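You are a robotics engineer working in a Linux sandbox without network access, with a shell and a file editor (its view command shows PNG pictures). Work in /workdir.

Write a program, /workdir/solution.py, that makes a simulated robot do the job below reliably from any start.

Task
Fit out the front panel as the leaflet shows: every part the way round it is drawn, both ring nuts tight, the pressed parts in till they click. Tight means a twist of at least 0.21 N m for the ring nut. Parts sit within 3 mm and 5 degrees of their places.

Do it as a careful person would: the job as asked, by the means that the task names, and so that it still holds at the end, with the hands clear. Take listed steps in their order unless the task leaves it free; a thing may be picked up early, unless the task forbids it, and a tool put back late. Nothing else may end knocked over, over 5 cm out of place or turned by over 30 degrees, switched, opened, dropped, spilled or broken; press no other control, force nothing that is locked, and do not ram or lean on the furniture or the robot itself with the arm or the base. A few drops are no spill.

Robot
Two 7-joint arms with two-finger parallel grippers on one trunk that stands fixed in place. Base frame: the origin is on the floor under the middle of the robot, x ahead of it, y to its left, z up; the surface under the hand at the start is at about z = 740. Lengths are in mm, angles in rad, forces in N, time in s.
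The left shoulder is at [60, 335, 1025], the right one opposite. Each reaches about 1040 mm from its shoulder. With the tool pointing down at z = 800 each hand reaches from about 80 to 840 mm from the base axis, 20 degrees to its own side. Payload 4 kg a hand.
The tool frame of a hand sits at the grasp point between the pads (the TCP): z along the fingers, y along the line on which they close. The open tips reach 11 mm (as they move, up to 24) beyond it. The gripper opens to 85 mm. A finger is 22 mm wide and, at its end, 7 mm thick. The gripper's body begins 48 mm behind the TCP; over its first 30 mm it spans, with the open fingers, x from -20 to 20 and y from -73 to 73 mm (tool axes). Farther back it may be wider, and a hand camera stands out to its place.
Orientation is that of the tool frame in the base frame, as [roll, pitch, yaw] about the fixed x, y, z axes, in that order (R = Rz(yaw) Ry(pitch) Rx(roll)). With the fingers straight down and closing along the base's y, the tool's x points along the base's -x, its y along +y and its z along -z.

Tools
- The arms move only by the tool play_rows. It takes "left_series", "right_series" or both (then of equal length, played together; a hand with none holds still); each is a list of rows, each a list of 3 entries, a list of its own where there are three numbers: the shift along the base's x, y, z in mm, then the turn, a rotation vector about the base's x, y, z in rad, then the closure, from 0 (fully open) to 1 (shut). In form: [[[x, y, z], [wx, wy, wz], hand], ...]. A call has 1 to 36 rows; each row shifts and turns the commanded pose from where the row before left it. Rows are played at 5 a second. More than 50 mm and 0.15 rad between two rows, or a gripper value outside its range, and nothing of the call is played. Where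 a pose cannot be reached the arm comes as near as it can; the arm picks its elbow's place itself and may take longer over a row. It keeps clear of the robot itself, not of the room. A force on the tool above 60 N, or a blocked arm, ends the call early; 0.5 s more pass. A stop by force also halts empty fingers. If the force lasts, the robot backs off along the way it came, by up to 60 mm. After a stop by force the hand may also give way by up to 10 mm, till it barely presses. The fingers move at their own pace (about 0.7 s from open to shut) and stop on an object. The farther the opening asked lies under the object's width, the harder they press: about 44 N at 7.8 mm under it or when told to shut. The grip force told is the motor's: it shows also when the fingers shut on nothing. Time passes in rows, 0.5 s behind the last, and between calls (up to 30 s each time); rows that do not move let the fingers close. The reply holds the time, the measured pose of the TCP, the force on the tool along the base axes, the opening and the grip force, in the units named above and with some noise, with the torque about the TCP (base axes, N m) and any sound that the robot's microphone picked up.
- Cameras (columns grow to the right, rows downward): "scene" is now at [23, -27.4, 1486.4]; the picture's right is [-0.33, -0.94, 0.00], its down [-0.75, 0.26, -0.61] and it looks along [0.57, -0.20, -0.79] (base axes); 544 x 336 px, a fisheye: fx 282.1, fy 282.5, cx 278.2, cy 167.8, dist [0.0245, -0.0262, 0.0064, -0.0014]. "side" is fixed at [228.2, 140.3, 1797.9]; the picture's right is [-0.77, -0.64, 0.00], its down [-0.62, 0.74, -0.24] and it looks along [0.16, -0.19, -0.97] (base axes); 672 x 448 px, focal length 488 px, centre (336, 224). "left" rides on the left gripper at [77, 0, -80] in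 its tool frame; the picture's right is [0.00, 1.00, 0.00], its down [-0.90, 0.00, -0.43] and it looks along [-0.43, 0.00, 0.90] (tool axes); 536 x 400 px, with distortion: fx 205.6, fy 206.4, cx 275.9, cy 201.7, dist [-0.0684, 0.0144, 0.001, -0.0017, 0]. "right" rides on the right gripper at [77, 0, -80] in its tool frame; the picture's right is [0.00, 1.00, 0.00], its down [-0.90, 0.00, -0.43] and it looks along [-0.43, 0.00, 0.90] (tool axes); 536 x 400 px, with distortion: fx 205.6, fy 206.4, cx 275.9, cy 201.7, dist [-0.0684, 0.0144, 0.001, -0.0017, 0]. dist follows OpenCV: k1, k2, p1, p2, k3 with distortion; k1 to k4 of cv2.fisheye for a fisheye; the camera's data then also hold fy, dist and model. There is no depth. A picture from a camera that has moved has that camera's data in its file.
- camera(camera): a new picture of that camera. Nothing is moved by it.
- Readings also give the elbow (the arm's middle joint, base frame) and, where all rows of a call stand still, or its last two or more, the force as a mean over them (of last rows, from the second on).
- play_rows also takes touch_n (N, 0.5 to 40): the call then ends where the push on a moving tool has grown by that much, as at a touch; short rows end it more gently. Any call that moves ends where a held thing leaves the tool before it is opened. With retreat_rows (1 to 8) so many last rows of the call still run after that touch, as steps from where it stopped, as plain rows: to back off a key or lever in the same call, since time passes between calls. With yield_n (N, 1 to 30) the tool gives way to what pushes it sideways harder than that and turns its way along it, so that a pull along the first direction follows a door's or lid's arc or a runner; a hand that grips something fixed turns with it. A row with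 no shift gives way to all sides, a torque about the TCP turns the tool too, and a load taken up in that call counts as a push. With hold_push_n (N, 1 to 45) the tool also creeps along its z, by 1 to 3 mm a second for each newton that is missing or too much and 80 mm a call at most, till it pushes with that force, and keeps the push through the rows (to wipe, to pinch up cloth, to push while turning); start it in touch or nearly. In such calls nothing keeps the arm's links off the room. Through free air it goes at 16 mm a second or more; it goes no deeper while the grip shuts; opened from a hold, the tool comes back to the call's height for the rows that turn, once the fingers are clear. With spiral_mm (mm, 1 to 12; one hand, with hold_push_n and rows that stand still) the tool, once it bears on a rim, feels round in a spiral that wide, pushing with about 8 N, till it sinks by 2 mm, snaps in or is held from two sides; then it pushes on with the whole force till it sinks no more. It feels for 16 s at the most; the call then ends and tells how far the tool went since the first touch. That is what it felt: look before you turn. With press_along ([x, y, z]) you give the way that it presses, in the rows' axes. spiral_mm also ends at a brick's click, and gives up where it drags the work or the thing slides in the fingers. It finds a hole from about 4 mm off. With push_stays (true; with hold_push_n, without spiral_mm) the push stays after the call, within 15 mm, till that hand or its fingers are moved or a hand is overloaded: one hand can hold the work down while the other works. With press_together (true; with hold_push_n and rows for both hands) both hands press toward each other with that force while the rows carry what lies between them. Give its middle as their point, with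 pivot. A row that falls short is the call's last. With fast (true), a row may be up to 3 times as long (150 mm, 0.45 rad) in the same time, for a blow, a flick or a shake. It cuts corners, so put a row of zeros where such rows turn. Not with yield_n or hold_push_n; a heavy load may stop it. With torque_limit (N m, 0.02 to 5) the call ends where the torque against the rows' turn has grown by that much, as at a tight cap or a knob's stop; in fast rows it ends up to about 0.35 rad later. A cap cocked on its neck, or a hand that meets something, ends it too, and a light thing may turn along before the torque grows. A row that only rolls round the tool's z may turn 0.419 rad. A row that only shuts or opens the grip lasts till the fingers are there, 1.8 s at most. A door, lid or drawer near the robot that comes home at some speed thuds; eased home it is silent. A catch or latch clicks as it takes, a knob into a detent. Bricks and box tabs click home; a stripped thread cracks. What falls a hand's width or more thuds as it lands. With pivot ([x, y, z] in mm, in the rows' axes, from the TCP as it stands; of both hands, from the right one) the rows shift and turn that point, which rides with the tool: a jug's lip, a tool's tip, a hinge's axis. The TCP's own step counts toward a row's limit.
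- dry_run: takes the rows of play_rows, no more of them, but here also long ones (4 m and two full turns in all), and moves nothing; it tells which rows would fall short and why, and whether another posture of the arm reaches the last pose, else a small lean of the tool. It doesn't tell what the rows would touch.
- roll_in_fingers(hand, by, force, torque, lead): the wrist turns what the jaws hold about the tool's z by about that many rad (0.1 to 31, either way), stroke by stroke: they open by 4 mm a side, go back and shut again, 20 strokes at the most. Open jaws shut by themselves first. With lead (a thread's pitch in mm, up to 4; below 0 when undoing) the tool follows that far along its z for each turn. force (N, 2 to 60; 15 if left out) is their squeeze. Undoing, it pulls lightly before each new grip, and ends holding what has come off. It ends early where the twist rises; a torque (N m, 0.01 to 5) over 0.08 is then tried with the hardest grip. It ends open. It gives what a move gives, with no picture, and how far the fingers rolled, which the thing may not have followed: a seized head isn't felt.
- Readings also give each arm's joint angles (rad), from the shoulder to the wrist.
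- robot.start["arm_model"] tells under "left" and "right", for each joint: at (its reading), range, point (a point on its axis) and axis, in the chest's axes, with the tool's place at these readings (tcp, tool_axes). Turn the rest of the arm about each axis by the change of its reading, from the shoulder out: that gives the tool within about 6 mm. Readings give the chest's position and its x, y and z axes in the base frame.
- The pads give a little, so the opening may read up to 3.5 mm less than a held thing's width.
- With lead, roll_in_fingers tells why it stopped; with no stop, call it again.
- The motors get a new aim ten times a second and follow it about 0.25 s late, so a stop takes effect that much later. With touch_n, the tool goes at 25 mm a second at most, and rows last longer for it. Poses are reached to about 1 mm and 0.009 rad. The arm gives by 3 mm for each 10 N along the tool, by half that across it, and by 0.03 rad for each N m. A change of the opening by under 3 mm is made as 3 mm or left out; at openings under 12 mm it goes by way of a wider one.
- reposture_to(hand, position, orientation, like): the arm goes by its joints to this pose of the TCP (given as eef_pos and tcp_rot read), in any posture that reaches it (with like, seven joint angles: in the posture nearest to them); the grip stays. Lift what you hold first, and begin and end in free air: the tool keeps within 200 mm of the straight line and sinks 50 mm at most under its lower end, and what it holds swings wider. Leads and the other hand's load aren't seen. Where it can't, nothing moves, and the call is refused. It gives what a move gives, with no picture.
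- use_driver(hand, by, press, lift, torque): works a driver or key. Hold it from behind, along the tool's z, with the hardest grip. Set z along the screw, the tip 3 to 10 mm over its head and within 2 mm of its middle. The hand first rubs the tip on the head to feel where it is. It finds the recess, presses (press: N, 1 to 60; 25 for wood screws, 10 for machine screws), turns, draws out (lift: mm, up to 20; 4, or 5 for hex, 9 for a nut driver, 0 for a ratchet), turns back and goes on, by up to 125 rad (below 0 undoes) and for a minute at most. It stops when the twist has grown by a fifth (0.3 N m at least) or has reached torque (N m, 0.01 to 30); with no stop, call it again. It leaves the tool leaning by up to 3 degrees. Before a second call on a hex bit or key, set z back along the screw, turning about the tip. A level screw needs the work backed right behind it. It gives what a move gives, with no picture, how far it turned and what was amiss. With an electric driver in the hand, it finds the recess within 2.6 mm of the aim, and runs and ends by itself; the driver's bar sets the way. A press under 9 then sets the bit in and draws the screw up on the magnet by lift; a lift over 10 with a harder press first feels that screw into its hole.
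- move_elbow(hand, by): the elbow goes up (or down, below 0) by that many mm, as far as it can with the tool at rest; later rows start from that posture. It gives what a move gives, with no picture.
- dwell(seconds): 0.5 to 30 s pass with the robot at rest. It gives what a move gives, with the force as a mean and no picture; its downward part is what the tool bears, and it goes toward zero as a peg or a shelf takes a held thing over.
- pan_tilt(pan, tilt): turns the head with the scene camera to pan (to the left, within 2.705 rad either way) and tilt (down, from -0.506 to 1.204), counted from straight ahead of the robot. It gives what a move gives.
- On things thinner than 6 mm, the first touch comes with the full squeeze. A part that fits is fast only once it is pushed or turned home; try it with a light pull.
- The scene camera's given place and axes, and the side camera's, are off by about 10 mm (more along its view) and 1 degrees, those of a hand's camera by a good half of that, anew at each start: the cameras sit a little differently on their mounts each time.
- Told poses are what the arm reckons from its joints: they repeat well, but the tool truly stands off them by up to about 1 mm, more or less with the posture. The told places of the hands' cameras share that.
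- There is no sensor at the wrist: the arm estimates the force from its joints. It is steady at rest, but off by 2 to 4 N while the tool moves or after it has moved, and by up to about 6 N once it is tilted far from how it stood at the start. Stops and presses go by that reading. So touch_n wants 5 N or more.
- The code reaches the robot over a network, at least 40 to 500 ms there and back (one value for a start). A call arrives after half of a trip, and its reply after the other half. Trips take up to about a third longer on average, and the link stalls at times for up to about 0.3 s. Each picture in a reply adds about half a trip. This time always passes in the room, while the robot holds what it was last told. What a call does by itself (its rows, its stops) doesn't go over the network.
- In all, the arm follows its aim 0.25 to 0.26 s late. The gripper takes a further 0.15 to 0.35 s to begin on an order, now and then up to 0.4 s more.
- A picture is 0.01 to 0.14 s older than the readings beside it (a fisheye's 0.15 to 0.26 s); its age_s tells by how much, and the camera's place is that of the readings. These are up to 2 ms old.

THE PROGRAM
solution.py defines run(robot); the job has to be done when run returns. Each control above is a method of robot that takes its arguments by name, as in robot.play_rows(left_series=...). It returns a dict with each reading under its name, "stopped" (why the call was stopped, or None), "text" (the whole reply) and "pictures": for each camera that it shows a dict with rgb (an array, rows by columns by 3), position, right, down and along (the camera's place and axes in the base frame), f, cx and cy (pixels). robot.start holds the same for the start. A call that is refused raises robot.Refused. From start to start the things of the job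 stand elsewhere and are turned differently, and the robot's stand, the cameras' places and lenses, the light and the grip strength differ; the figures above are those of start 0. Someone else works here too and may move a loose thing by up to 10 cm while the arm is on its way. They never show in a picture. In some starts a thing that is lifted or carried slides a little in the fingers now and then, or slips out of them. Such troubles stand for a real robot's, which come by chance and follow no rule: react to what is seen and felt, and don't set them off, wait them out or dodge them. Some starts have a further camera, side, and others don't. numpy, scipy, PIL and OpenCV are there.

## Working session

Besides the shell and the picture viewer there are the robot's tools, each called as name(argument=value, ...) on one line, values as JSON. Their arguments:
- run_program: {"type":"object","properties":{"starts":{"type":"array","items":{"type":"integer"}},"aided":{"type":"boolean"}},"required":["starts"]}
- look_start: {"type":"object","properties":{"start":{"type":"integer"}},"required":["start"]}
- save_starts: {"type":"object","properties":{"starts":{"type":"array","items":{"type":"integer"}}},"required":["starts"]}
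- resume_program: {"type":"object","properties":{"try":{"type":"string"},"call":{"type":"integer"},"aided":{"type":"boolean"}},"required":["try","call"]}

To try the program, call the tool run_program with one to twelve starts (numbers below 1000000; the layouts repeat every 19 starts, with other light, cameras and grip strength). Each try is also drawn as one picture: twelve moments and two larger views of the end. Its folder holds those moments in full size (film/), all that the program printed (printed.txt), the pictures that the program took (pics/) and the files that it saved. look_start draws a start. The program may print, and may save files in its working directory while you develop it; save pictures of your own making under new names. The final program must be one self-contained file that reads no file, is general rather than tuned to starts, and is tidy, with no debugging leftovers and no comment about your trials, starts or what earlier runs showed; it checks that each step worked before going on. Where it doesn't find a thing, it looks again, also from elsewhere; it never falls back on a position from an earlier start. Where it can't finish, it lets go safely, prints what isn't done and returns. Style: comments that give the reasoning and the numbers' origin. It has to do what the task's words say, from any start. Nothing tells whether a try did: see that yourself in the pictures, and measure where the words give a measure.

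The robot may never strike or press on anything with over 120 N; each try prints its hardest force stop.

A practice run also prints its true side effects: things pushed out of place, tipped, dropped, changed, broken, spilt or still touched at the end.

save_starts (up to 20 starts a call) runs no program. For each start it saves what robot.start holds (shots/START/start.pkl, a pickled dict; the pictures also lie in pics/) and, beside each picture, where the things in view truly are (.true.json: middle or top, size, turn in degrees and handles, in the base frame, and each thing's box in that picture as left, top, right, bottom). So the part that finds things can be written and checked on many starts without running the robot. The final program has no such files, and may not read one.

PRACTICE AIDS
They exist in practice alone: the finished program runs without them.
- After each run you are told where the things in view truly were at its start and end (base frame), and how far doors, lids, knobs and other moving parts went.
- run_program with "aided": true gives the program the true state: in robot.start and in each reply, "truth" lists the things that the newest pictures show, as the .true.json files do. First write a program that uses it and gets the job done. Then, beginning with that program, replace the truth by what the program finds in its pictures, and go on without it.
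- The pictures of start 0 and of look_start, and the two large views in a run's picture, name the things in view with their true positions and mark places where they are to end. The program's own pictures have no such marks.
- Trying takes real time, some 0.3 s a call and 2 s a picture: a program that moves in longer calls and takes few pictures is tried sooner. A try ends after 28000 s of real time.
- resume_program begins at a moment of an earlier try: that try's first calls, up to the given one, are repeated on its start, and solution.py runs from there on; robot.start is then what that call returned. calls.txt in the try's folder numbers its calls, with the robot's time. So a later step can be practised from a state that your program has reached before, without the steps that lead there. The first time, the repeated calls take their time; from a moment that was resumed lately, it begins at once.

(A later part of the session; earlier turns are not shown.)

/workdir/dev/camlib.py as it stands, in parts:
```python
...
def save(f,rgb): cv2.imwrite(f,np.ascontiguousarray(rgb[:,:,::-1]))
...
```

run_program(starts=[51,52,53,54,55,56,57,58,59,60,61,62])

```text
start 51: the program ran to its end; ended at 2205 s after 987 calls; force stops 0; side effects: none; picture: runs/022_start51/film.png
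truly, at the start (base frame, mm): black insulating ring middle [423.0, -155.0, 759.0], turned -90.0 degrees; red insulating ring middle [423.0, -225.0, 759.0], turned -90.0 degrees; vent louvre middle [609.0, 173.0, 765.0], turned -109.0 degrees; current meter middle [488.0, 332.0, 761.0], turned -77.0 degrees; rocker switch middle [342.0, 51.0, 762.0], turned 170.0 degrees; green lamp middle [395.0, -109.0, 761.0], turned 75.0 degrees; yellow lamp middle [537.0, 268.0, 761.0], turned 105.0 degrees; dust cap middle [341.0, 261.0, 763.0], turned -39.0 degrees; dust cap middle [419.0, 326.0, 748.0], turned 106.0 degrees; white scale ring middle [565.0, -137.0, 759.0], turned -56.0 degrees; blue scale ring middle [583.0, -225.0, 759.0], turned -90.0 degrees; pointer knob middle [351.0, -62.0, 763.0], turned -51.0 degrees; pointer knob middle [328.0, -123.0, 763.0], turned 57.0 degrees; ring nut middle [423.0, -295.0, 760.0], turned -90.0 degrees; ring nut middle [503.0, -295.0, 760.0], turned -90.0 degrees; panel plate middle [498.0, -10.0, 783.0], turned -90.0 degrees
truly, at the end (base frame, mm): black insulating ring middle [426.0, 30.0, 787.0], turned -92.0 degrees; red insulating ring middle [426.0, -50.0, 787.0], turned -91.0 degrees; vent louvre middle [489.0, -10.0, 787.0], turned -90.0 degrees; current meter middle [579.0, 12.0, 780.0], turned -90.0 degrees; rocker switch middle [539.0, -10.0, 782.0], turned -90.0 degrees; green lamp middle [579.0, -36.0, 782.0], turned -50.0 degrees; yellow lamp middle [579.0, -62.0, 782.0], turned -139.0 degrees; dust cap middle [427.0, 30.0, 804.0], turned -110.0 degrees; dust cap middle [427.0, -50.0, 804.0], turned -126.0 degrees; white scale ring middle [539.0, 32.0, 787.0], turned -90.0 degrees; blue scale ring middle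 [539.0, -52.0, 787.0], turned -91.0 degrees; pointer knob middle [539.0, -52.0, 800.0], turned -90.0 degrees; pointer knob middle [539.0, 32.0, 800.0], turned -89.0 degrees; ring nut middle [427.0, 30.0, 797.0], turned -96.0 degrees; ring nut middle [427.0, -50.0, 797.0], turned -101.0 degrees
The panel is fitted out.

start 52: the program ran to its end; ended at 2514 s after 1153 calls; force stops 0; side effects: none; picture: runs/022_start52/film.png
truly, at the start (base frame, mm): black insulating ring middle [423.0, -255.0, 759.0], turned -90.0 degrees; red insulating ring middle [423.0, -325.0, 759.0], turned -90.0 degrees; vent louvre middle [607.0, 173.0, 765.0], turned 174.0 degrees; current meter middle [480.0, 236.0, 753.0], turned -108.0 degrees; rocker switch middle [374.0, 143.0, 762.0], turned -136.0 degrees; green lamp middle [424.0, 150.0, 761.0], turned -34.0 degrees; yellow lamp middle [356.0, -150.0, 761.0], turned -127.0 degrees; dust cap middle [335.0, 227.0, 748.0], turned -108.0 degrees; dust cap middle [322.0, 79.0, 763.0], turned -47.0 degrees; white scale ring middle [565.0, -255.0, 759.0], turned -120.0 degrees; blue scale ring middle [583.0, -325.0, 759.0], turned -90.0 degrees; pointer knob middle [335.0, -194.0, 763.0], turned 136.0 degrees; pointer knob middle [382.0, -234.0, 763.0], turned 149.0 degrees; ring nut middle [410.0, -380.0, 760.0], turned 51.0 degrees; ring nut middle [503.0, -395.0, 760.0], turned -90.0 degrees; panel plate middle [498.0, -110.0, 783.0], turned -90.0 degrees
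truly, at the end (base frame, mm): black insulating ring middle [426.0, -70.0, 787.0], turned -92.0 degrees; red insulating ring middle [426.0, -149.0, 787.0], turned -92.0 degrees; vent louvre middle [488.0, -110.0, 787.0], turned -90.0 degrees; current meter middle [578.0, -88.0, 780.0], turned -90.0 degrees; rocker switch middle [538.0, -110.0, 782.0], turned -89.0 degrees; green lamp middle [578.0, -136.0, 782.0], turned 136.0 degrees; yellow lamp middle [578.0, -162.0, 782.0], turned -145.0 degrees; dust cap middle [426.0, -70.0, 804.0], turned -128.0 degrees; dust cap middle [426.0, -150.0, 804.0], turned -148.0 degrees; white scale ring middle [538.0, -68.0, 787.0], turned -90.0 degrees; blue scale ring middle [538.0, -152.0, 787.0], turned -89.0 degrees; pointer knob middle [538.0, -68.0, 800.0], turned -89.0 degrees; pointer knob middle [538.0, -152.0, 800.0], turned -89.0 degrees; ring nut middle [426.0, -70.0, 797.0], turned 43.0 degrees; ring nut middle [426.0, -150.0, 797.0], turned -92.0 degrees
dust cap: the part is no longer where it was; looking again
dust cap: the part left the fingers; looking again
white scale ring: it did not click; looking again
The panel is fitted out.

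start 53: the program ran to its end; ended at 2424 s after 1025 calls; force stops 0; side effects: none; picture: runs/022_start53/film.png
truly, at the start (base frame, mm): black insulating ring middle [323.0, -55.0, 759.0], turned -90.0 degrees; red insulating ring middle [340.0, -138.0, 759.0], turned 158.0 degrees; vent louvre middle [479.0, 359.0, 765.0], turned -152.0 degrees; current meter middle [245.0, 14.0, 768.0], turned 108.0 degrees; rocker switch middle [371.0, 389.0, 762.0], turned 48.0 degrees; green lamp middle [222.0, 254.0, 761.0], turned -128.0 degrees; yellow lamp middle [213.0, 84.0, 761.0], turned -91.0 degrees; dust cap middle [229.0, 200.0, 763.0], turned -49.0 degrees; dust cap middle [262.0, 275.0, 763.0], turned 121.0 degrees; white scale ring middle [483.0, -55.0, 759.0], turned -90.0 degrees; blue scale ring middle [483.0, -125.0, 759.0], turned -90.0 degrees; pointer knob middle [263.0, -208.0, 763.0], turned 44.0 degrees; pointer knob middle [470.0, -173.0, 763.0], turned 166.0 degrees; ring nut middle [323.0, -195.0, 760.0], turned -90.0 degrees; ring nut middle [403.0, -195.0, 760.0], turned -90.0 degrees; panel plate middle [398.0, 90.0, 783.0], turned -90.0 degrees
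truly, at the end (base frame, mm): black insulating ring middle [325.0, 131.0, 787.0], turned -93.0 degrees; red insulating ring middle [326.0, 51.0, 787.0], turned 161.0 degrees; vent louvre middle [388.0, 91.0, 787.0], turned -90.0 degrees; current meter middle [478.0, 113.0, 780.0], turned -90.0 degrees; rocker switch middle [438.0, 91.0, 782.0], turned -90.0 degrees; green lamp middle [478.0, 65.0, 782.0], turned -133.0 degrees; yellow lamp middle [478.0, 39.0, 782.0], turned -108.0 degrees; dust cap middle [326.0, 51.0, 804.0], turned -96.0 degrees; dust cap middle [326.0, 131.0, 804.0], turned 143.0 degrees; white scale ring middle [438.0, 133.0, 787.0], turned -90.0 degrees; blue scale ring middle [438.0, 49.0, 787.0], turned -91.0 degrees; pointer knob middle [438.0, 49.0, 800.0], turned -91.0 degrees; pointer knob middle [438.0, 133.0, 800.0], turned -91.0 degrees; ring nut middle [326.0, 131.0, 797.0], turned -98.0 degrees; ring nut middle [326.0, 51.0, 797.0], turned -98.0 degrees
black insulating ring: the part is no longer where it was; looking again
blue scale ring: it did not click; looking again
The panel is fitted out.

start 54: the program ran to its end; ended at 2284 s after 1042 calls; force stops 0; side effects: none; picture: runs/022_start54/film.png
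truly, at the start (base frame, mm): black insulating ring middle [323.0, -55.0, 759.0], turned -90.0 degrees; red insulating ring middle [323.0, -125.0, 759.0], turned -90.0 degrees; vent louvre middle [489.0, 358.0, 765.0], turned -119.0 degrees; current meter middle [436.0, 246.0, 768.0], turned -73.0 degrees; rocker switch middle [256.0, 227.0, 762.0], turned 80.0 degrees; green lamp middle [394.0, 317.0, 761.0], turned -12.0 degrees; yellow lamp middle [287.0, 228.0, 761.0], turned -2.0 degrees; dust cap middle [261.0, 105.0, 763.0], turned -132.0 degrees; dust cap middle [267.0, 450.0, 748.0], turned 91.0 degrees; white scale ring middle [483.0, -55.0, 759.0], turned -90.0 degrees; blue scale ring middle [483.0, -125.0, 759.0], turned -90.0 degrees; pointer knob middle [266.0, -38.0, 763.0], turned -2.0 degrees; pointer knob middle [519.0, -174.0, 763.0], turned 100.0 degrees; ring nut middle [323.0, -195.0, 760.0], turned -90.0 degrees; ring nut middle [421.0, -181.0, 760.0], turned -104.0 degrees; panel plate middle [398.0, 90.0, 783.0], turned -90.0 degrees
truly, at the end (base frame, mm): black insulating ring middle [326.0, 131.0, 787.0], turned -83.0 degrees; red insulating ring middle [327.0, 50.0, 787.0], turned -93.0 degrees; vent louvre middle [388.0, 90.0, 787.0], turned -90.0 degrees; current meter middle [478.0, 112.0, 780.0], turned -90.0 degrees; rocker switch middle [438.0, 90.0, 782.0], turned -91.0 degrees; green lamp middle [478.0, 64.0, 782.0], turned -157.0 degrees; yellow lamp middle [478.0, 38.0, 782.0], turned -122.0 degrees; dust cap middle [326.0, 130.0, 804.0], turned 157.0 degrees; dust cap middle [326.0, 50.0, 804.0], turned 143.0 degrees; white scale ring middle [438.0, 132.0, 787.0], turned -90.0 degrees; blue scale ring middle [438.0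, 48.0, 787.0], turned -93.0 degrees; pointer knob middle [438.0, 48.0, 800.0], turned -89.0 degrees; pointer knob middle [438.0, 132.0, 800.0], turned -89.0 degrees; ring nut middle [326.0, 130.0, 797.0], turned -81.0 degrees; ring nut middle [326.0, 50.0, 797.0], turned -111.0 degrees
blue scale ring: it did not click; looking again
The panel is fitted out.

start 55: the program ran to its end; ended at 2279 s after 1001 calls; force stops 0; side effects: none; picture: runs/022_start55/film.png
truly, at the start (base frame, mm): black insulating ring middle [475.0, -168.0, 759.0], turned 71.0 degrees; red insulating ring middle [473.0, -225.0, 759.0], turned -90.0 degrees; vent louvre middle [638.0, 216.0, 765.0], turned 5.0 degrees; current meter middle [404.0, 304.0, 768.0], turned 82.0 degrees; rocker switch middle [475.0, 364.0, 747.0], turned 50.0 degrees; green lamp middle [515.0, 325.0, 746.0], turned 156.0 degrees; yellow lamp middle [409.0, 81.0, 761.0], turned 9.0 degrees; dust cap middle [585.0, 302.0, 763.0], turned 81.0 degrees; dust cap middle [589.0, 129.0, 763.0], turned 126.0 degrees; white scale ring middle [633.0, -155.0, 759.0], turned -90.0 degrees; blue scale ring middle [633.0, -225.0, 759.0], turned -90.0 degrees; pointer knob middle [428.0, -122.0, 763.0], turned 28.0 degrees; pointer knob middle [678.0, -257.0, 763.0], turned -21.0 degrees; ring nut middle [464.0, -309.0, 760.0], turned -64.0 degrees; ring nut middle [545.0, -314.0, 760.0], turned 43.0 degrees; panel plate middle [548.0, -10.0, 783.0], turned -90.0 degrees
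truly, at the end (base frame, mm): black insulating ring middle [476.0, 30.0, 787.0], turned 71.0 degrees; red insulating ring middle [477.0, -49.0, 787.0], turned -95.0 degrees; vent louvre middle [538.0, -10.0, 787.0], turned -90.0 degrees; current meter middle [628.0, 13.0, 780.0], turned -90.0 degrees; rocker switch middle [588.0, -10.0, 782.0], turned -90.0 degrees; green lamp middle [628.0, -35.0, 782.0], turned -138.0 degrees; yellow lamp middle [628.0, -61.0, 782.0], turned -66.0 degrees; dust cap middle [476.0, 30.0, 804.0], turned 75.0 degrees; dust cap middle [476.0, -50.0, 804.0], turned -28.0 degrees; white scale ring middle [588.0, 32.0, 787.0], turned -90.0 degrees; blue scale ring middle [588.0, -52.0, 787.0], turned -90.0 degrees; pointer knob middle [588.0, -52.0, 800.0], turned -89.0 degrees; pointer knob middle [588.0, 32.0, 800.0], turned -91.0 degrees; ring nut middle [476.0, 30.0, 797.0], turned -73.0 degrees; ring nut middle [476.0, -50.0, 797.0], turned 21.0 degrees
dust cap: the part is no longer where it was; looking again
The panel is fitted out.

start 56: the program ran to its end; ended at 2315 s after 1067 calls; force stops 0; side effects: none; picture: runs/022_start56/film.png
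truly, at the start (base frame, mm): black insulating ring middle [323.0, -205.0, 759.0], turned -90.0 degrees; red insulating ring middle [323.0, -275.0, 759.0], turned -90.0 degrees; vent louvre middle [520.0, 191.0, 765.0], turned -86.0 degrees; current meter middle [380.0, 277.0, 762.0], turned -39.0 degrees; rocker switch middle [379.0, 218.0, 762.0], turned -156.0 degrees; green lamp middle [228.0, 155.0, 761.0], turned 25.0 degrees; yellow lamp middle [231.0, -141.0, 761.0], turned -163.0 degrees; dust cap middle [264.0, 203.0, 763.0], turned 38.0 degrees; dust cap middle [389.0, 149.0, 763.0], turned -87.0 degrees; white scale ring middle [483.0, -205.0, 759.0], turned -90.0 degrees; blue scale ring middle [483.0, -275.0, 759.0], turned -90.0 degrees; pointer knob middle [279.0, 59.0, 763.0], turned -101.0 degrees; pointer knob middle [397.0, -414.0, 748.0], turned -107.0 degrees; ring nut middle [341.0, -344.0, 760.0], turned -145.0 degrees; ring nut middle [403.0, -345.0, 760.0], turned -90.0 degrees; leaflet middle [664.0, -60.0, 888.0], turned -90.0 degrees
truly, at the end (base frame, mm): black insulating ring middle [326.0, -19.0, 787.0], turned -83.0 degrees; red insulating ring middle [327.0, -100.0, 787.0], turned -93.0 degrees; vent louvre middle [388.0, -60.0, 787.0], turned -90.0 degrees; current meter middle [478.0, -38.0, 780.0], turned -90.0 degrees; rocker switch middle [438.0, -60.0, 782.0], turned -90.0 degrees; green lamp middle [478.0, -86.0, 782.0], turned 77.0 degrees; yellow lamp middle [478.0, -112.0, 782.0], turned -79.0 degrees; dust cap middle [326.0, -20.0, 804.0], turned -57.0 degrees; dust cap middle [326.0, -100.0, 804.0], turned 131.0 degrees; white scale ring middle [438.0, -18.0, 787.0], turned -89.0 degrees; blue scale ring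 middle [438.0, -102.0, 787.0], turned -89.0 degrees; pointer knob middle [438.0, -102.0, 800.0], turned -90.0 degrees; pointer knob middle [438.0, -18.0, 800.0], turned -89.0 degrees; ring nut middle [326.0, -20.0, 797.0], turned -149.0 degrees; ring nut middle [326.0, -100.0, 797.0], turned -96.0 degrees
ring nut: the part left the fingers; looking again
dust cap: the part left the fingers; looking again
The panel is fitted out.

start 57: the program ran to its end; ended at 2401 s after 1019 calls; force stops 0; side effects: none; picture: runs/022_start57/film.png
truly, at the start (base frame, mm): black insulating ring middle [420.0, -222.0, 759.0], turned 2.0 degrees; red insulating ring middle [416.0, -282.0, 759.0], turned 170.0 degrees; vent louvre middle [574.0, 99.0, 765.0], turned -73.0 degrees; current meter middle [345.0, 145.0, 768.0], turned 104.0 degrees; rocker switch middle [514.0, 215.0, 762.0], turned -132.0 degrees; green lamp middle [435.0, 311.0, 746.0], turned -137.0 degrees; yellow lamp middle [547.0, -160.0, 761.0], turned -4.0 degrees; dust cap middle [351.0, 38.0, 763.0], turned -108.0 degrees; dust cap middle [385.0, 274.0, 748.0], turned 86.0 degrees; white scale ring middle [583.0, -205.0, 759.0], turned -90.0 degrees; blue scale ring middle [568.0, -294.0, 759.0], turned 149.0 degrees; pointer knob middle [553.0, -411.0, 748.0], turned -43.0 degrees; pointer knob middle [457.0, 47.0, 763.0], turned -61.0 degrees; ring nut middle [423.0, -345.0, 760.0], turned -90.0 degrees; ring nut middle [503.0, -345.0, 760.0], turned -90.0 degrees; panel plate middle [498.0, -60.0, 783.0], turned -90.0 degrees
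truly, at the end (base frame, mm): black insulating ring middle [426.0, -19.0, 787.0], turned 2.0 degrees; red insulating ring middle [427.0, -100.0, 787.0], turned 176.0 degrees; vent louvre middle [489.0, -60.0, 787.0], turned -90.0 degrees; current meter middle [579.0, -38.0, 780.0], turned -90.0 degrees; rocker switch middle [539.0, -60.0, 782.0], turned -90.0 degrees; green lamp middle [579.0, -86.0, 782.0], turned 95.0 degrees; yellow lamp middle [579.0, -112.0, 782.0], turned -63.0 degrees; dust cap middle [427.0, -20.0, 804.0], turned -120.0 degrees; dust cap middle [427.0, -100.0, 804.0], turned 24.0 degrees; white scale ring middle [539.0, -18.0, 787.0], turned -89.0 degrees; blue scale ring middle [539.0, -102.0, 787.0], turned -90.0 degrees; pointer knob middle [539.0, -102.0, 800.0], turned -89.0 degrees; pointer knob middle [539.0, -18.0, 800.0], turned -89.0 degrees; ring nut middle [427.0, -100.0, 797.0], turned -95.0 degrees; ring nut middle [427.0, -20.0, 797.0], turned -112.0 degrees
green lamp: the part is no longer where it was; looking again
The panel is fitted out.

start 58: the program ran to its end; ended at 2201 s after 1011 calls; force stops 0; side effects: none; picture: runs/022_start58/film.png
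truly, at the start (base frame, mm): black insulating ring middle [423.0, -105.0, 759.0], turned -90.0 degrees; red insulating ring middle [423.0, -175.0, 759.0], turned -90.0 degrees; vent louvre middle [574.0, 262.0, 765.0], turned 88.0 degrees; current meter middle [510.0, 393.0, 754.0], turned -179.0 degrees; rocker switch middle [455.0, 229.0, 762.0], turned 155.0 degrees; green lamp middle [370.0, 378.0, 746.0], turned 48.0 degrees; yellow lamp middle [463.0, -85.0, 761.0], turned 51.0 degrees; dust cap middle [385.0, 385.0, 748.0], turned 147.0 degrees; dust cap middle [327.0, 46.0, 763.0], turned -18.0 degrees; white scale ring middle [567.0, -115.0, 759.0], turned 163.0 degrees; blue scale ring middle [571.0, -188.0, 759.0], turned -4.0 degrees; pointer knob middle [386.0, -111.0, 763.0], turned -89.0 degrees; pointer knob middle [411.0, -58.0, 763.0], turned 70.0 degrees; ring nut middle [423.0, -245.0, 760.0], turned -90.0 degrees; ring nut middle [503.0, -245.0, 760.0], turned -90.0 degrees; panel plate middle [498.0, 40.0, 783.0], turned -90.0 degrees
truly, at the end (base frame, mm): black insulating ring middle [427.0, 80.0, 787.0], turned -96.0 degrees; red insulating ring middle [428.0, 0.0, 787.0], turned -91.0 degrees; vent louvre middle [489.0, 41.0, 787.0], turned -90.0 degrees; current meter middle [579.0, 63.0, 780.0], turned -90.0 degrees; rocker switch middle [539.0, 41.0, 782.0], turned -90.0 degrees; green lamp middle [579.0, 15.0, 782.0], turned 15.0 degrees; yellow lamp middle [579.0, -11.0, 782.0], turned -95.0 degrees; dust cap middle [427.0, 1.0, 804.0], turned -109.0 degrees; dust cap middle [427.0, 81.0, 804.0], turned 14.0 degrees; white scale ring middle [539.0, 83.0, 787.0], turned -89.0 degrees; blue scale ring middle [539.0, -1.0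, 787.0], turned -90.0 degrees; pointer knob middle [539.0, 83.0, 800.0], turned -91.0 degrees; pointer knob middle [539.0, -1.0, 800.0], turned -89.0 degrees; ring nut middle [427.0, 81.0, 797.0], turned -105.0 degrees; ring nut middle [427.0, 1.0, 797.0], turned -97.0 degrees
dust cap: there is no clear way for the hand; looking again
The panel is fitted out.

start 59: the program ran to its end; ended at 2052 s after 1009 calls; force stops 0; side effects: none; picture: runs/022_start59/film.png
truly, at the start (base frame, mm): black insulating ring middle [323.0, -55.0, 759.0], turned -90.0 degrees; red insulating ring middle [323.0, -125.0, 759.0], turned -90.0 degrees; vent louvre middle [499.0, 318.0, 765.0], turned -77.0 degrees; current meter middle [404.0, 431.0, 761.0], turned 73.0 degrees; rocker switch middle [416.0, 310.0, 762.0], turned -135.0 degrees; green lamp middle [307.0, 353.0, 761.0], turned 138.0 degrees; yellow lamp middle [251.0, 138.0, 761.0], turned 16.0 degrees; dust cap middle [408.0, 188.0, 763.0], turned -128.0 degrees; dust cap middle [245.0, 348.0, 763.0], turned 49.0 degrees; white scale ring middle [483.0, -55.0, 759.0], turned -90.0 degrees; blue scale ring middle [500.0, -110.0, 759.0], turned 155.0 degrees; pointer knob middle [445.0, -181.0, 763.0], turned 84.0 degrees; pointer knob middle [236.0, 53.0, 763.0], turned -70.0 degrees; ring nut middle [323.0, -195.0, 760.0], turned -90.0 degrees; ring nut middle [403.0, -195.0, 760.0], turned -90.0 degrees; panel plate middle [398.0, 90.0, 783.0], turned -90.0 degrees
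truly, at the end (base frame, mm): black insulating ring middle [325.0, 130.0, 787.0], turned -84.0 degrees; red insulating ring middle [326.0, 50.0, 787.0], turned -88.0 degrees; vent louvre middle [388.0, 90.0, 787.0], turned -90.0 degrees; current meter middle [478.0, 111.0, 780.0], turned -90.0 degrees; rocker switch middle [438.0, 89.0, 782.0], turned -90.0 degrees; green lamp middle [478.0, 63.0, 782.0], turned -141.0 degrees; yellow lamp middle [478.0, 37.0, 782.0], turned -110.0 degrees; dust cap middle [326.0, 50.0, 804.0], turned 176.0 degrees; dust cap middle [326.0, 130.0, 804.0], turned 55.0 degrees; white scale ring middle [438.0, 131.0, 787.0], turned -91.0 degrees; blue scale ring middle [438.0, 47.0, 787.0], turned -90.0 degrees; pointer knob middle [438.0, 131.0, 800.0], turned -91.0 degrees; pointer knob middle [438.0, 47.0, 800.0], turned -89.0 degrees; ring nut middle [326.0, 130.0, 797.0], turned -97.0 degrees; ring nut middle [326.0, 50.0, 797.0], turned -96.0 degrees
The panel is fitted out.

start 60: the program ran to its end; ended at 2307 s after 1000 calls; force stops 0; side effects: none; picture: runs/022_start60/film.png
truly, at the start (base frame, mm): black insulating ring middle [373.0, -55.0, 759.0], turned -90.0 degrees; red insulating ring middle [373.0, -125.0, 759.0], turned -90.0 degrees; vent louvre middle [509.0, 355.0, 765.0], turned -102.0 degrees; current meter middle [438.0, 255.0, 770.0], turned -90.0 degrees; rocker switch middle [484.0, 221.0, 762.0], turned 38.0 degrees; green lamp middle [416.0, 408.0, 761.0], turned 122.0 degrees; yellow lamp middle [295.0, 396.0, 761.0], turned -53.0 degrees; dust cap middle [478.0, 185.0, 763.0], turned -75.0 degrees; dust cap middle [370.0, 433.0, 748.0], turned 47.0 degrees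; white scale ring middle [533.0, -55.0, 759.0], turned -90.0 degrees; blue scale ring middle [526.0, -109.0, 759.0], turned -100.0 degrees; pointer knob middle [329.0, -280.0, 748.0], turned -11.0 degrees; pointer knob middle [326.0, -89.0, 763.0], turned 155.0 degrees; ring nut middle [373.0, -195.0, 760.0], turned -90.0 degrees; ring nut middle [453.0, -195.0, 760.0], turned -90.0 degrees; panel plate middle [448.0, 90.0, 783.0], turned -90.0 degrees
truly, at the end (base frame, mm): black insulating ring middle [376.0, 130.0, 787.0], turned -100.0 degrees; red insulating ring middle [377.0, 49.0, 787.0], turned -90.0 degrees; vent louvre middle [439.0, 90.0, 787.0], turned -90.0 degrees; current meter middle [529.0, 112.0, 780.0], turned -90.0 degrees; rocker switch middle [489.0, 90.0, 782.0], turned -90.0 degrees; green lamp middle [529.0, 64.0, 782.0], turned 75.0 degrees; yellow lamp middle [529.0, 38.0, 782.0], turned -56.0 degrees; dust cap middle [377.0, 130.0, 804.0], turned 143.0 degrees; dust cap middle [377.0, 50.0, 804.0], turned 99.0 degrees; white scale ring middle [489.0, 132.0, 787.0], turned -89.0 degrees; blue scale ring middle [489.0, 48.0, 787.0], turned -90.0 degrees; pointer knob middle [489.0, 48.0, 800.0], turned -90.0 degrees; pointer knob middle [489.0, 132.0, 800.0], turned -89.0 degrees; ring nut middle [377.0, 130.0, 797.0], turned -106.0 degrees; ring nut middle [377.0, 50.0, 797.0], turned -107.0 degrees
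white scale ring: it did not click; looking again
The panel is fitted out.

start 61: the program ran to its end; ended at 2071 s after 998 calls; force stops 0; side effects: none; picture: runs/022_start61/film.png
truly, at the start (base frame, mm): black insulating ring middle [473.0, -105.0, 759.0], turned -90.0 degrees; red insulating ring middle [473.0, -175.0, 759.0], turned -90.0 degrees; vent louvre middle [628.0, 338.0, 765.0], turned 108.0 degrees; current meter middle [588.0, 174.0, 768.0], turned 148.0 degrees; rocker switch middle [504.0, 276.0, 762.0], turned -173.0 degrees; green lamp middle [535.0, 155.0, 761.0], turned -85.0 degrees; yellow lamp middle [400.0, 345.0, 761.0], turned -145.0 degrees; dust cap middle [582.0, 240.0, 763.0], turned 40.0 degrees; dust cap middle [383.0, 174.0, 763.0], turned 11.0 degrees; white scale ring middle [633.0, -105.0, 759.0], turned -90.0 degrees; blue scale ring middle [633.0, -175.0, 759.0], turned -90.0 degrees; pointer knob middle [400.0, -142.0, 763.0], turned 33.0 degrees; pointer knob middle [516.0, -340.0, 748.0], turned 151.0 degrees; ring nut middle [473.0, -245.0, 760.0], turned -90.0 degrees; ring nut middle [553.0, -245.0, 760.0], turned -90.0 degrees; panel plate middle [548.0, 40.0, 783.0], turned -90.0 degrees
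truly, at the end (base frame, mm): black insulating ring middle [476.0, 81.0, 787.0], turned -99.0 degrees; red insulating ring middle [478.0, 0.0, 787.0], turned -93.0 degrees; vent louvre middle [539.0, 41.0, 787.0], turned -90.0 degrees; current meter middle [629.0, 63.0, 780.0], turned -90.0 degrees; rocker switch middle [589.0, 41.0, 782.0], turned -89.0 degrees; green lamp middle [629.0, 15.0, 782.0], turned -134.0 degrees; yellow lamp middle [629.0, -11.0, 782.0], turned -149.0 degrees; dust cap middle [477.0, 1.0, 804.0], turned 146.0 degrees; dust cap middle [477.0, 81.0, 804.0], turned -56.0 degrees; white scale ring middle [589.0, 83.0, 787.0], turned -91.0 degrees; blue scale ring middle [589.0, -1.0, 787.0], turned -90.0 degrees; pointer knob middle [589.0, -1.0, 800.0], turned -90.0 degrees; pointer knob middle [589.0, 83.0, 800.0], turned -90.0 degrees; ring nut middle [477.0, 81.0, 797.0], turned -114.0 degrees; ring nut middle [477.0, 1.0, 797.0], turned -76.0 degrees
black insulating ring: the part is no longer where it was; looking again
blue scale ring: it did not click; looking again
The panel is fitted out.

start 62: the program ran to its end; ended at 2172 s after 995 calls; force stops 0; side effects: none; picture: runs/022_start62/film.png
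truly, at the start (base frame, mm): black insulating ring middle [388.0, -73.0, 759.0], turned 88.0 degrees; red insulating ring middle [373.0, -125.0, 759.0], turned -90.0 degrees; vent louvre middle [525.0, 280.0, 765.0], turned -90.0 degrees; current meter middle [411.0, 200.0, 768.0], turned -133.0 degrees; rocker switch middle [286.0, 249.0, 762.0], turned -56.0 degrees; green lamp middle [426.0, 382.0, 761.0], turned -159.0 degrees; yellow lamp middle [380.0, 424.0, 746.0], turned -144.0 degrees; dust cap middle [472.0, 346.0, 763.0], turned -71.0 degrees; dust cap middle [280.0, 425.0, 748.0], turned -71.0 degrees; white scale ring middle [533.0, -55.0, 759.0], turned -90.0 degrees; blue scale ring middle [533.0, -125.0, 759.0], turned -90.0 degrees; pointer knob middle [564.0, -200.0, 763.0], turned -179.0 degrees; pointer knob middle [288.0, -166.0, 763.0], turned 13.0 degrees; ring nut middle [390.0, -213.0, 760.0], turned 77.0 degrees; ring nut middle [453.0, -195.0, 760.0], turned -90.0 degrees; panel plate middle [448.0, 90.0, 783.0], turned -90.0 degrees
truly, at the end (base frame, mm): black insulating ring middle [376.0, 129.0, 787.0], turned 112.0 degrees; red insulating ring middle [377.0, 49.0, 787.0], turned -91.0 degrees; vent louvre middle [439.0, 90.0, 787.0], turned -90.0 degrees; current meter middle [529.0, 112.0, 780.0], turned -90.0 degrees; rocker switch middle [489.0, 90.0, 782.0], turned -90.0 degrees; green lamp middle [529.0, 64.0, 782.0], turned -103.0 degrees; yellow lamp middle [529.0, 38.0, 782.0], turned -85.0 degrees; dust cap middle [377.0, 130.0, 804.0], turned -91.0 degrees; dust cap middle [377.0, 50.0, 804.0], turned -142.0 degrees; white scale ring middle [489.0, 132.0, 787.0], turned -90.0 degrees; blue scale ring middle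 [489.0, 48.0, 787.0], turned -90.0 degrees; pointer knob middle [489.0, 132.0, 800.0], turned -89.0 degrees; pointer knob middle [489.0, 48.0, 800.0], turned -92.0 degrees; ring nut middle [377.0, 130.0, 797.0], turned 73.0 degrees; ring nut middle [377.0, 50.0, 797.0], turned -97.0 degrees
black insulating ring: the part left the fingers; looking again
The panel is fitted out.
```

```bash
cd /workdir; ls runs/022_start52/film | head -20; ls runs/022_start52/pics | sed -n '1,6p'; ls runs/022_start52/pics | wc -l; grep -n -i "left the\|stop" runs/022_start5[26]/calls.txt runs/022_start62/calls.txt | grep -v -i touch | cut -c1-200 | head; sed -n 1,4p runs/022_start52/calls.txt
python - <<'EOF'
from PIL import Image, ImageDraw
import glob
runs=sorted(glob.glob('/workdir/runs/022_start*'))
sheet=Image.new('RGB',(4*330,3*330))
for i,r in enumerate(runs):
    f=sorted(glob.glob(r+'/pics/*.png'))
    f=sorted(f,key=lambda p:int(p.split('/')[-1].split('_')[0]))
    im=Image.open(r+'/film.png').crop((160,660,480,980)).resize((330,330))
    ImageDraw.Draw(im).text((4,4),r.split('_')[-1],fill=(255,0,0))
    sheet.paste(im,(i%4*330,i//4*330))
sheet.save('/workdir/v/ends022.png')
EOF
```

```text
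00_0s.png
01_56s.png
02_93s.png
03_160s.png
04_305s.png
05_551s.png
06_820s.png
07_1153s.png
08_1427s.png
09_1764s.png
10_2064s.png
11_2514s.png
000_left.json
000_left.png
000_right.json
000_right.png
000_scene.json
000_scene.png
474
1 1.3 s pan_tilt
2 1.5 s camera
3 4.1 s reposture_to
4 6.3 s reposture_to
```

View /workdir/v/ends022.png

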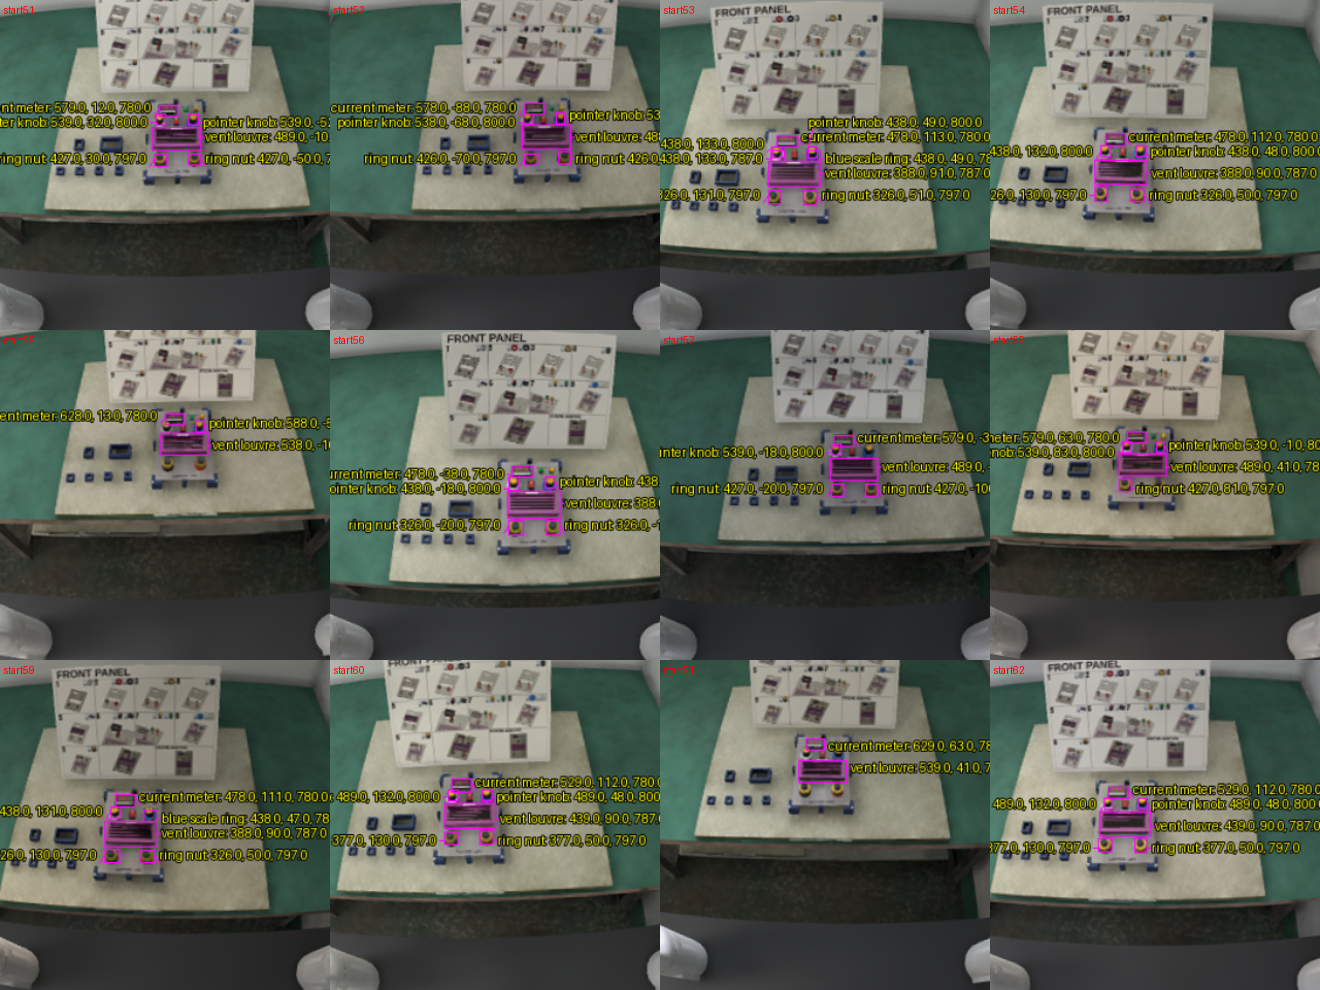

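run_program(starts=[63,64,65,66,67,68])

```text
start 63: the program ran to its end; ended at 2058 s after 954 calls; force stops 0; side effects: none; picture: runs/023_start63/film.png
truly, at the start (base frame, mm): black insulating ring middle [365.0, -267.0, 759.0], turned 87.0 degrees; red insulating ring middle [373.0, -325.0, 759.0], turned -90.0 degrees; vent louvre middle [509.0, 198.0, 765.0], turned -120.0 degrees; current meter middle [407.0, 245.0, 753.0], turned 83.0 degrees; rocker switch middle [294.0, 245.0, 747.0], turned 82.0 degrees; green lamp middle [477.0, -223.0, 761.0], turned 14.0 degrees; yellow lamp middle [445.0, 13.0, 761.0], turned -143.0 degrees; dust cap middle [309.0, -136.0, 763.0], turned -52.0 degrees; dust cap middle [344.0, -2.0, 763.0], turned -98.0 degrees; white scale ring middle [533.0, -255.0, 759.0], turned -90.0 degrees; blue scale ring middle [516.0, -341.0, 759.0], turned -126.0 degrees; pointer knob middle [473.0, -484.0, 748.0], turned 131.0 degrees; pointer knob middle [301.0, -77.0, 763.0], turned -18.0 degrees; ring nut middle [373.0, -395.0, 760.0], turned -90.0 degrees; ring nut middle [453.0, -395.0, 760.0], turned -90.0 degrees; panel plate middle [448.0, -110.0, 783.0], turned -90.0 degrees
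truly, at the end (base frame, mm): black insulating ring middle [377.0, -69.0, 787.0], turned 90.0 degrees; red insulating ring middle [376.0, -149.0, 787.0], turned -97.0 degrees; vent louvre middle [438.0, -110.0, 787.0], turned -90.0 degrees; current meter middle [528.0, -88.0, 780.0], turned -90.0 degrees; rocker switch middle [488.0, -110.0, 782.0], turned -90.0 degrees; green lamp middle [528.0, -136.0, 782.0], turned 74.0 degrees; yellow lamp middle [528.0, -162.0, 782.0], turned -56.0 degrees; dust cap middle [376.0, -150.0, 804.0], turned 95.0 degrees; dust cap middle [376.0, -70.0, 804.0], turned -49.0 degrees; white scale ring middle [488.0, -68.0, 787.0], turned -90.0 degrees; blue scale ring middle [488.0, -152.0, 787.0], turned -90.0 degrees; pointer knob middle [488.0, -68.0, 800.0], turned -88.0 degrees; pointer knob middle [488.0, -152.0, 800.0], turned -90.0 degrees; ring nut middle [376.0, -150.0, 797.0], turned -87.0 degrees; ring nut middle [376.0, -70.0, 797.0], turned -111.0 degrees
vent louvre: no grip reaches it; looking again
The panel is fitted out.

start 64: the program ran to its end; ended at 2755 s after 1229 calls; force stops 0; side effects: none; picture: runs/023_start64/film.png
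truly, at the start (base frame, mm): black insulating ring middle [375.0, -222.0, 759.0], turned 47.0 degrees; red insulating ring middle [373.0, -275.0, 759.0], turned -90.0 degrees; vent louvre middle [550.0, 106.0, 765.0], turned 89.0 degrees; current meter middle [352.0, 290.0, 754.0], turned 156.0 degrees; rocker switch middle [445.0, 163.0, 762.0], turned 11.0 degrees; green lamp middle [432.0, 277.0, 746.0], turned 177.0 degrees; yellow lamp middle [311.0, -5.0, 761.0], turned -98.0 degrees; dust cap middle [290.0, 113.0, 763.0], turned -170.0 degrees; dust cap middle [335.0, 79.0, 763.0], turned -179.0 degrees; white scale ring middle [520.0, -217.0, 759.0], turned 167.0 degrees; blue scale ring middle [533.0, -275.0, 759.0], turned -90.0 degrees; pointer knob middle [293.0, -131.0, 763.0], turned -125.0 degrees; pointer knob middle [319.0, -229.0, 763.0], turned -128.0 degrees; ring nut middle [373.0, -345.0, 760.0], turned -90.0 degrees; ring nut middle [438.0, -335.0, 760.0], turned 35.0 degrees; panel plate middle [448.0, -60.0, 783.0], turned -90.0 degrees
truly, at the end (base frame, mm): black insulating ring middle [377.0, -19.0, 787.0], turned 44.0 degrees; red insulating ring middle [377.0, -99.0, 787.0], turned -96.0 degrees; vent louvre middle [438.0, -59.0, 787.0], turned -90.0 degrees; current meter middle [528.0, -37.0, 780.0], turned -90.0 degrees; rocker switch middle [488.0, -59.0, 782.0], turned -90.0 degrees; green lamp middle [528.0, -85.0, 782.0], turned 103.0 degrees; yellow lamp middle [528.0, -111.0, 782.0], turned -80.0 degrees; dust cap middle [376.0, -19.0, 804.0], turned 127.0 degrees; dust cap middle [376.0, -99.0, 804.0], turned -163.0 degrees; white scale ring middle [488.0, -17.0, 787.0], turned -91.0 degrees; blue scale ring middle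 [488.0, -101.0, 787.0], turned -90.0 degrees; pointer knob middle [488.0, -101.0, 800.0], turned -89.0 degrees; pointer knob middle [488.0, -17.0, 800.0], turned -88.0 degrees; ring nut middle [376.0, -19.0, 797.0], turned -87.0 degrees; ring nut middle [376.0, -99.0, 797.0], turned 34.0 degrees
dust cap: the fingers did not close on the part as planned; looking again
white scale ring: it did not click; looking again
The panel is fitted out.

start 65: the program ran to its end; ended at 2359 s after 1153 calls; force stops 0; side effects: none; picture: runs/023_start65/film.png
truly, at the start (base frame, mm): black insulating ring middle [473.0, -155.0, 759.0], turned -90.0 degrees; red insulating ring middle [473.0, -225.0, 759.0], turned -90.0 degrees; vent louvre middle [615.0, 137.0, 765.0], turned 107.0 degrees; current meter middle [413.0, 327.0, 762.0], turned 65.0 degrees; rocker switch middle [516.0, 329.0, 752.0], turned 106.0 degrees; green lamp middle [395.0, 23.0, 761.0], turned -163.0 degrees; yellow lamp middle [543.0, -120.0, 761.0], turned -12.0 degrees; dust cap middle [570.0, 321.0, 751.0], turned 140.0 degrees; dust cap middle [387.0, 67.0, 763.0], turned 140.0 degrees; white scale ring middle [633.0, -155.0, 759.0], turned -90.0 degrees; blue scale ring middle [653.0, -232.0, 759.0], turned 100.0 degrees; pointer knob middle [399.0, -267.0, 763.0], turned 34.0 degrees; pointer knob middle [584.0, -360.0, 748.0], turned 167.0 degrees; ring nut middle [473.0, -307.0, 760.0], turned -134.0 degrees; ring nut middle [567.0, -313.0, 760.0], turned -176.0 degrees; panel plate middle [548.0, -10.0, 783.0], turned -90.0 degrees
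truly, at the end (base frame, mm): black insulating ring middle [475.0, 31.0, 787.0], turned -85.0 degrees; red insulating ring middle [477.0, -50.0, 787.0], turned -91.0 degrees; vent louvre middle [538.0, -10.0, 787.0], turned -90.0 degrees; current meter middle [628.0, 12.0, 780.0], turned -90.0 degrees; rocker switch middle [588.0, -10.0, 782.0], turned -90.0 degrees; green lamp middle [628.0, -36.0, 782.0], turned -176.0 degrees; yellow lamp middle [628.0, -62.0, 782.0], turned -50.0 degrees; dust cap middle [476.0, -50.0, 804.0], turned 167.0 degrees; dust cap middle [476.0, 30.0, 804.0], turned 137.0 degrees; white scale ring middle [588.0, 32.0, 787.0], turned -89.0 degrees; blue scale ring middle [588.0, -52.0, 787.0], turned -90.0 degrees; pointer knob middle [588.0, -52.0, 800.0], turned -90.0 degrees; pointer knob middle [588.0, 32.0, 800.0], turned -91.0 degrees; ring nut middle [476.0, 30.0, 797.0], turned -150.0 degrees; ring nut middle [476.0, -50.0, 797.0], turned 170.0 degrees
white scale ring: it did not click; looking again
white scale ring: it did not click; looking again
The panel is fitted out.

start 66: the program ran to its end; ended at 2103 s after 1001 calls; force stops 0; side effects: none; picture: runs/023_start66/film.png
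truly, at the start (base frame, mm): black insulating ring middle [375.0, -119.0, 759.0], turned -102.0 degrees; red insulating ring middle [373.0, -175.0, 759.0], turned -90.0 degrees; vent louvre middle [515.0, 357.0, 765.0], turned -7.0 degrees; current meter middle [357.0, 408.0, 753.0], turned -29.0 degrees; rocker switch middle [319.0, 322.0, 762.0], turned 12.0 degrees; green lamp middle [282.0, -132.0, 761.0], turned -23.0 degrees; yellow lamp middle [291.0, 388.0, 746.0], turned 15.0 degrees; dust cap middle [482.0, 215.0, 763.0], turned -4.0 degrees; dust cap middle [265.0, 238.0, 763.0], turned -172.0 degrees; white scale ring middle [533.0, -105.0, 759.0], turned -90.0 degrees; blue scale ring middle [533.0, -175.0, 759.0], turned -90.0 degrees; pointer knob middle [491.0, 165.0, 763.0], turned -174.0 degrees; pointer knob middle [406.0, -317.0, 748.0], turned 141.0 degrees; ring nut middle [367.0, -260.0, 760.0], turned -45.0 degrees; ring nut middle [453.0, -245.0, 760.0], turned -90.0 degrees; panel plate middle [448.0, 40.0, 783.0], turned -90.0 degrees
truly, at the end (base frame, mm): black insulating ring middle [376.0, 80.0, 787.0], turned -101.0 degrees; red insulating ring middle [376.0, 0.0, 787.0], turned -89.0 degrees; vent louvre middle [438.0, 40.0, 787.0], turned -90.0 degrees; current meter middle [528.0, 62.0, 780.0], turned -90.0 degrees; rocker switch middle [488.0, 40.0, 782.0], turned -90.0 degrees; green lamp middle [528.0, 14.0, 782.0], turned 79.0 degrees; yellow lamp middle [528.0, -12.0, 782.0], turned -120.0 degrees; dust cap middle [376.0, 0.0, 804.0], turned 25.0 degrees; dust cap middle [376.0, 80.0, 804.0], turned -129.0 degrees; white scale ring middle [488.0, 82.0, 787.0], turned -88.0 degrees; blue scale ring middle [488.0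, -2.0, 787.0], turned -90.0 degrees; pointer knob middle [488.0, -2.0, 800.0], turned -91.0 degrees; pointer knob middle [488.0, 82.0, 800.0], turned -92.0 degrees; ring nut middle [376.0, 0.0, 797.0], turned -43.0 degrees; ring nut middle [376.0, 80.0, 797.0], turned -89.0 degrees
white scale ring: it did not click; looking again
The panel is fitted out.

start 67: the program ran to its end; ended at 2606 s after 1093 calls; force stops 0; side effects: none; picture: runs/023_start67/film.png
truly, at the start (base frame, mm): black insulating ring middle [373.0, -105.0, 759.0], turned -90.0 degrees; red insulating ring middle [373.0, -175.0, 759.0], turned -90.0 degrees; vent louvre middle [516.0, 304.0, 765.0], turned 89.0 degrees; current meter middle [311.0, 297.0, 768.0], turned -155.0 degrees; rocker switch middle [457.0, 315.0, 762.0], turned -37.0 degrees; green lamp middle [417.0, -98.0, 761.0], turned 140.0 degrees; yellow lamp middle [310.0, 378.0, 746.0], turned -41.0 degrees; dust cap middle [389.0, 419.0, 748.0], turned -79.0 degrees; dust cap middle [392.0, 345.0, 763.0], turned 110.0 degrees; white scale ring middle [524.0, -109.0, 759.0], turned 85.0 degrees; blue scale ring middle [535.0, -163.0, 759.0], turned 138.0 degrees; pointer knob middle [283.0, -122.0, 763.0], turned 101.0 degrees; pointer knob middle [601.0, -214.0, 763.0], turned -137.0 degrees; ring nut middle [373.0, -245.0, 760.0], turned -90.0 degrees; ring nut middle [453.0, -245.0, 760.0], turned -90.0 degrees; panel plate middle [448.0, 40.0, 783.0], turned -90.0 degrees
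truly, at the end (base frame, mm): black insulating ring middle [377.0, 80.0, 787.0], turned -90.0 degrees; red insulating ring middle [377.0, -1.0, 787.0], turned -97.0 degrees; vent louvre middle [438.0, 40.0, 787.0], turned -90.0 degrees; current meter middle [528.0, 62.0, 780.0], turned -90.0 degrees; rocker switch middle [488.0, 40.0, 782.0], turned -90.0 degrees; green lamp middle [528.0, 14.0, 782.0], turned 69.0 degrees; yellow lamp middle [528.0, -12.0, 782.0], turned -125.0 degrees; dust cap middle [376.0, 0.0, 804.0], turned -26.0 degrees; dust cap middle [376.0, 80.0, 804.0], turned -14.0 degrees; white scale ring middle [488.0, 82.0, 787.0], turned -91.0 degrees; blue scale ring middle [488.0, -2.0, 787.0], turned -90.0 degrees; pointer knob middle [488.0, -2.0, 800.0], turned -91.0 degrees; pointer knob middle [488.0, 82.0, 800.0], turned -91.0 degrees; ring nut middle [376.0, 80.0, 797.0], turned -98.0 degrees; ring nut middle [376.0, 0.0, 797.0], turned -95.0 degrees
vent louvre: the part does not go in; looking again
vent louvre: the part does not go in; looking again
The panel is fitted out.

start 68: the program ran to its end; ended at 2176 s after 948 calls; force stops 0; side effects: none; picture: runs/023_start68/film.png
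truly, at the start (base frame, mm): black insulating ring middle [435.0, -173.0, 759.0], turned 72.0 degrees; red insulating ring middle [433.0, -236.0, 759.0], turned 165.0 degrees; vent louvre middle [577.0, 250.0, 765.0], turned 81.0 degrees; current meter middle [371.0, 355.0, 753.0], turned -140.0 degrees; rocker switch middle [428.0, 343.0, 747.0], turned 84.0 degrees; green lamp middle [332.0, 113.0, 761.0], turned 159.0 degrees; yellow lamp middle [469.0, 92.0, 761.0], turned 27.0 degrees; dust cap middle [509.0, 224.0, 763.0], turned -173.0 degrees; dust cap middle [467.0, 342.0, 748.0], turned 19.0 degrees; white scale ring middle [583.0, -155.0, 759.0], turned -90.0 degrees; blue scale ring middle [583.0, -225.0, 759.0], turned -90.0 degrees; pointer knob middle [331.0, -68.0, 763.0], turned -56.0 degrees; pointer knob middle [348.0, -225.0, 763.0], turned 34.0 degrees; ring nut middle [423.0, -295.0, 760.0], turned -90.0 degrees; ring nut middle [529.0, -292.0, 760.0], turned -120.0 degrees; panel plate middle [498.0, -10.0, 783.0], turned -90.0 degrees
truly, at the end (base frame, mm): black insulating ring middle [426.0, 30.0, 787.0], turned 77.0 degrees; red insulating ring middle [426.0, -50.0, 787.0], turned 165.0 degrees; vent louvre middle [488.0, -10.0, 787.0], turned -90.0 degrees; current meter middle [578.0, 12.0, 780.0], turned -90.0 degrees; rocker switch middle [538.0, -10.0, 782.0], turned -90.0 degrees; green lamp middle [578.0, -36.0, 782.0], turned 95.0 degrees; yellow lamp middle [578.0, -62.0, 782.0], turned -76.0 degrees; dust cap middle [426.0, 30.0, 804.0], turned -16.0 degrees; dust cap middle [426.0, -50.0, 804.0], turned -175.0 degrees; white scale ring middle [538.0, 32.0, 787.0], turned -91.0 degrees; blue scale ring middle [538.0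, -52.0, 787.0], turned -90.0 degrees; pointer knob middle [538.0, -52.0, 800.0], turned -89.0 degrees; pointer knob middle [538.0, 32.0, 800.0], turned -90.0 degrees; ring nut middle [426.0, -50.0, 797.0], turned -114.0 degrees; ring nut middle [426.0, 30.0, 797.0], turned -132.0 degrees
The panel is fitted out.
```

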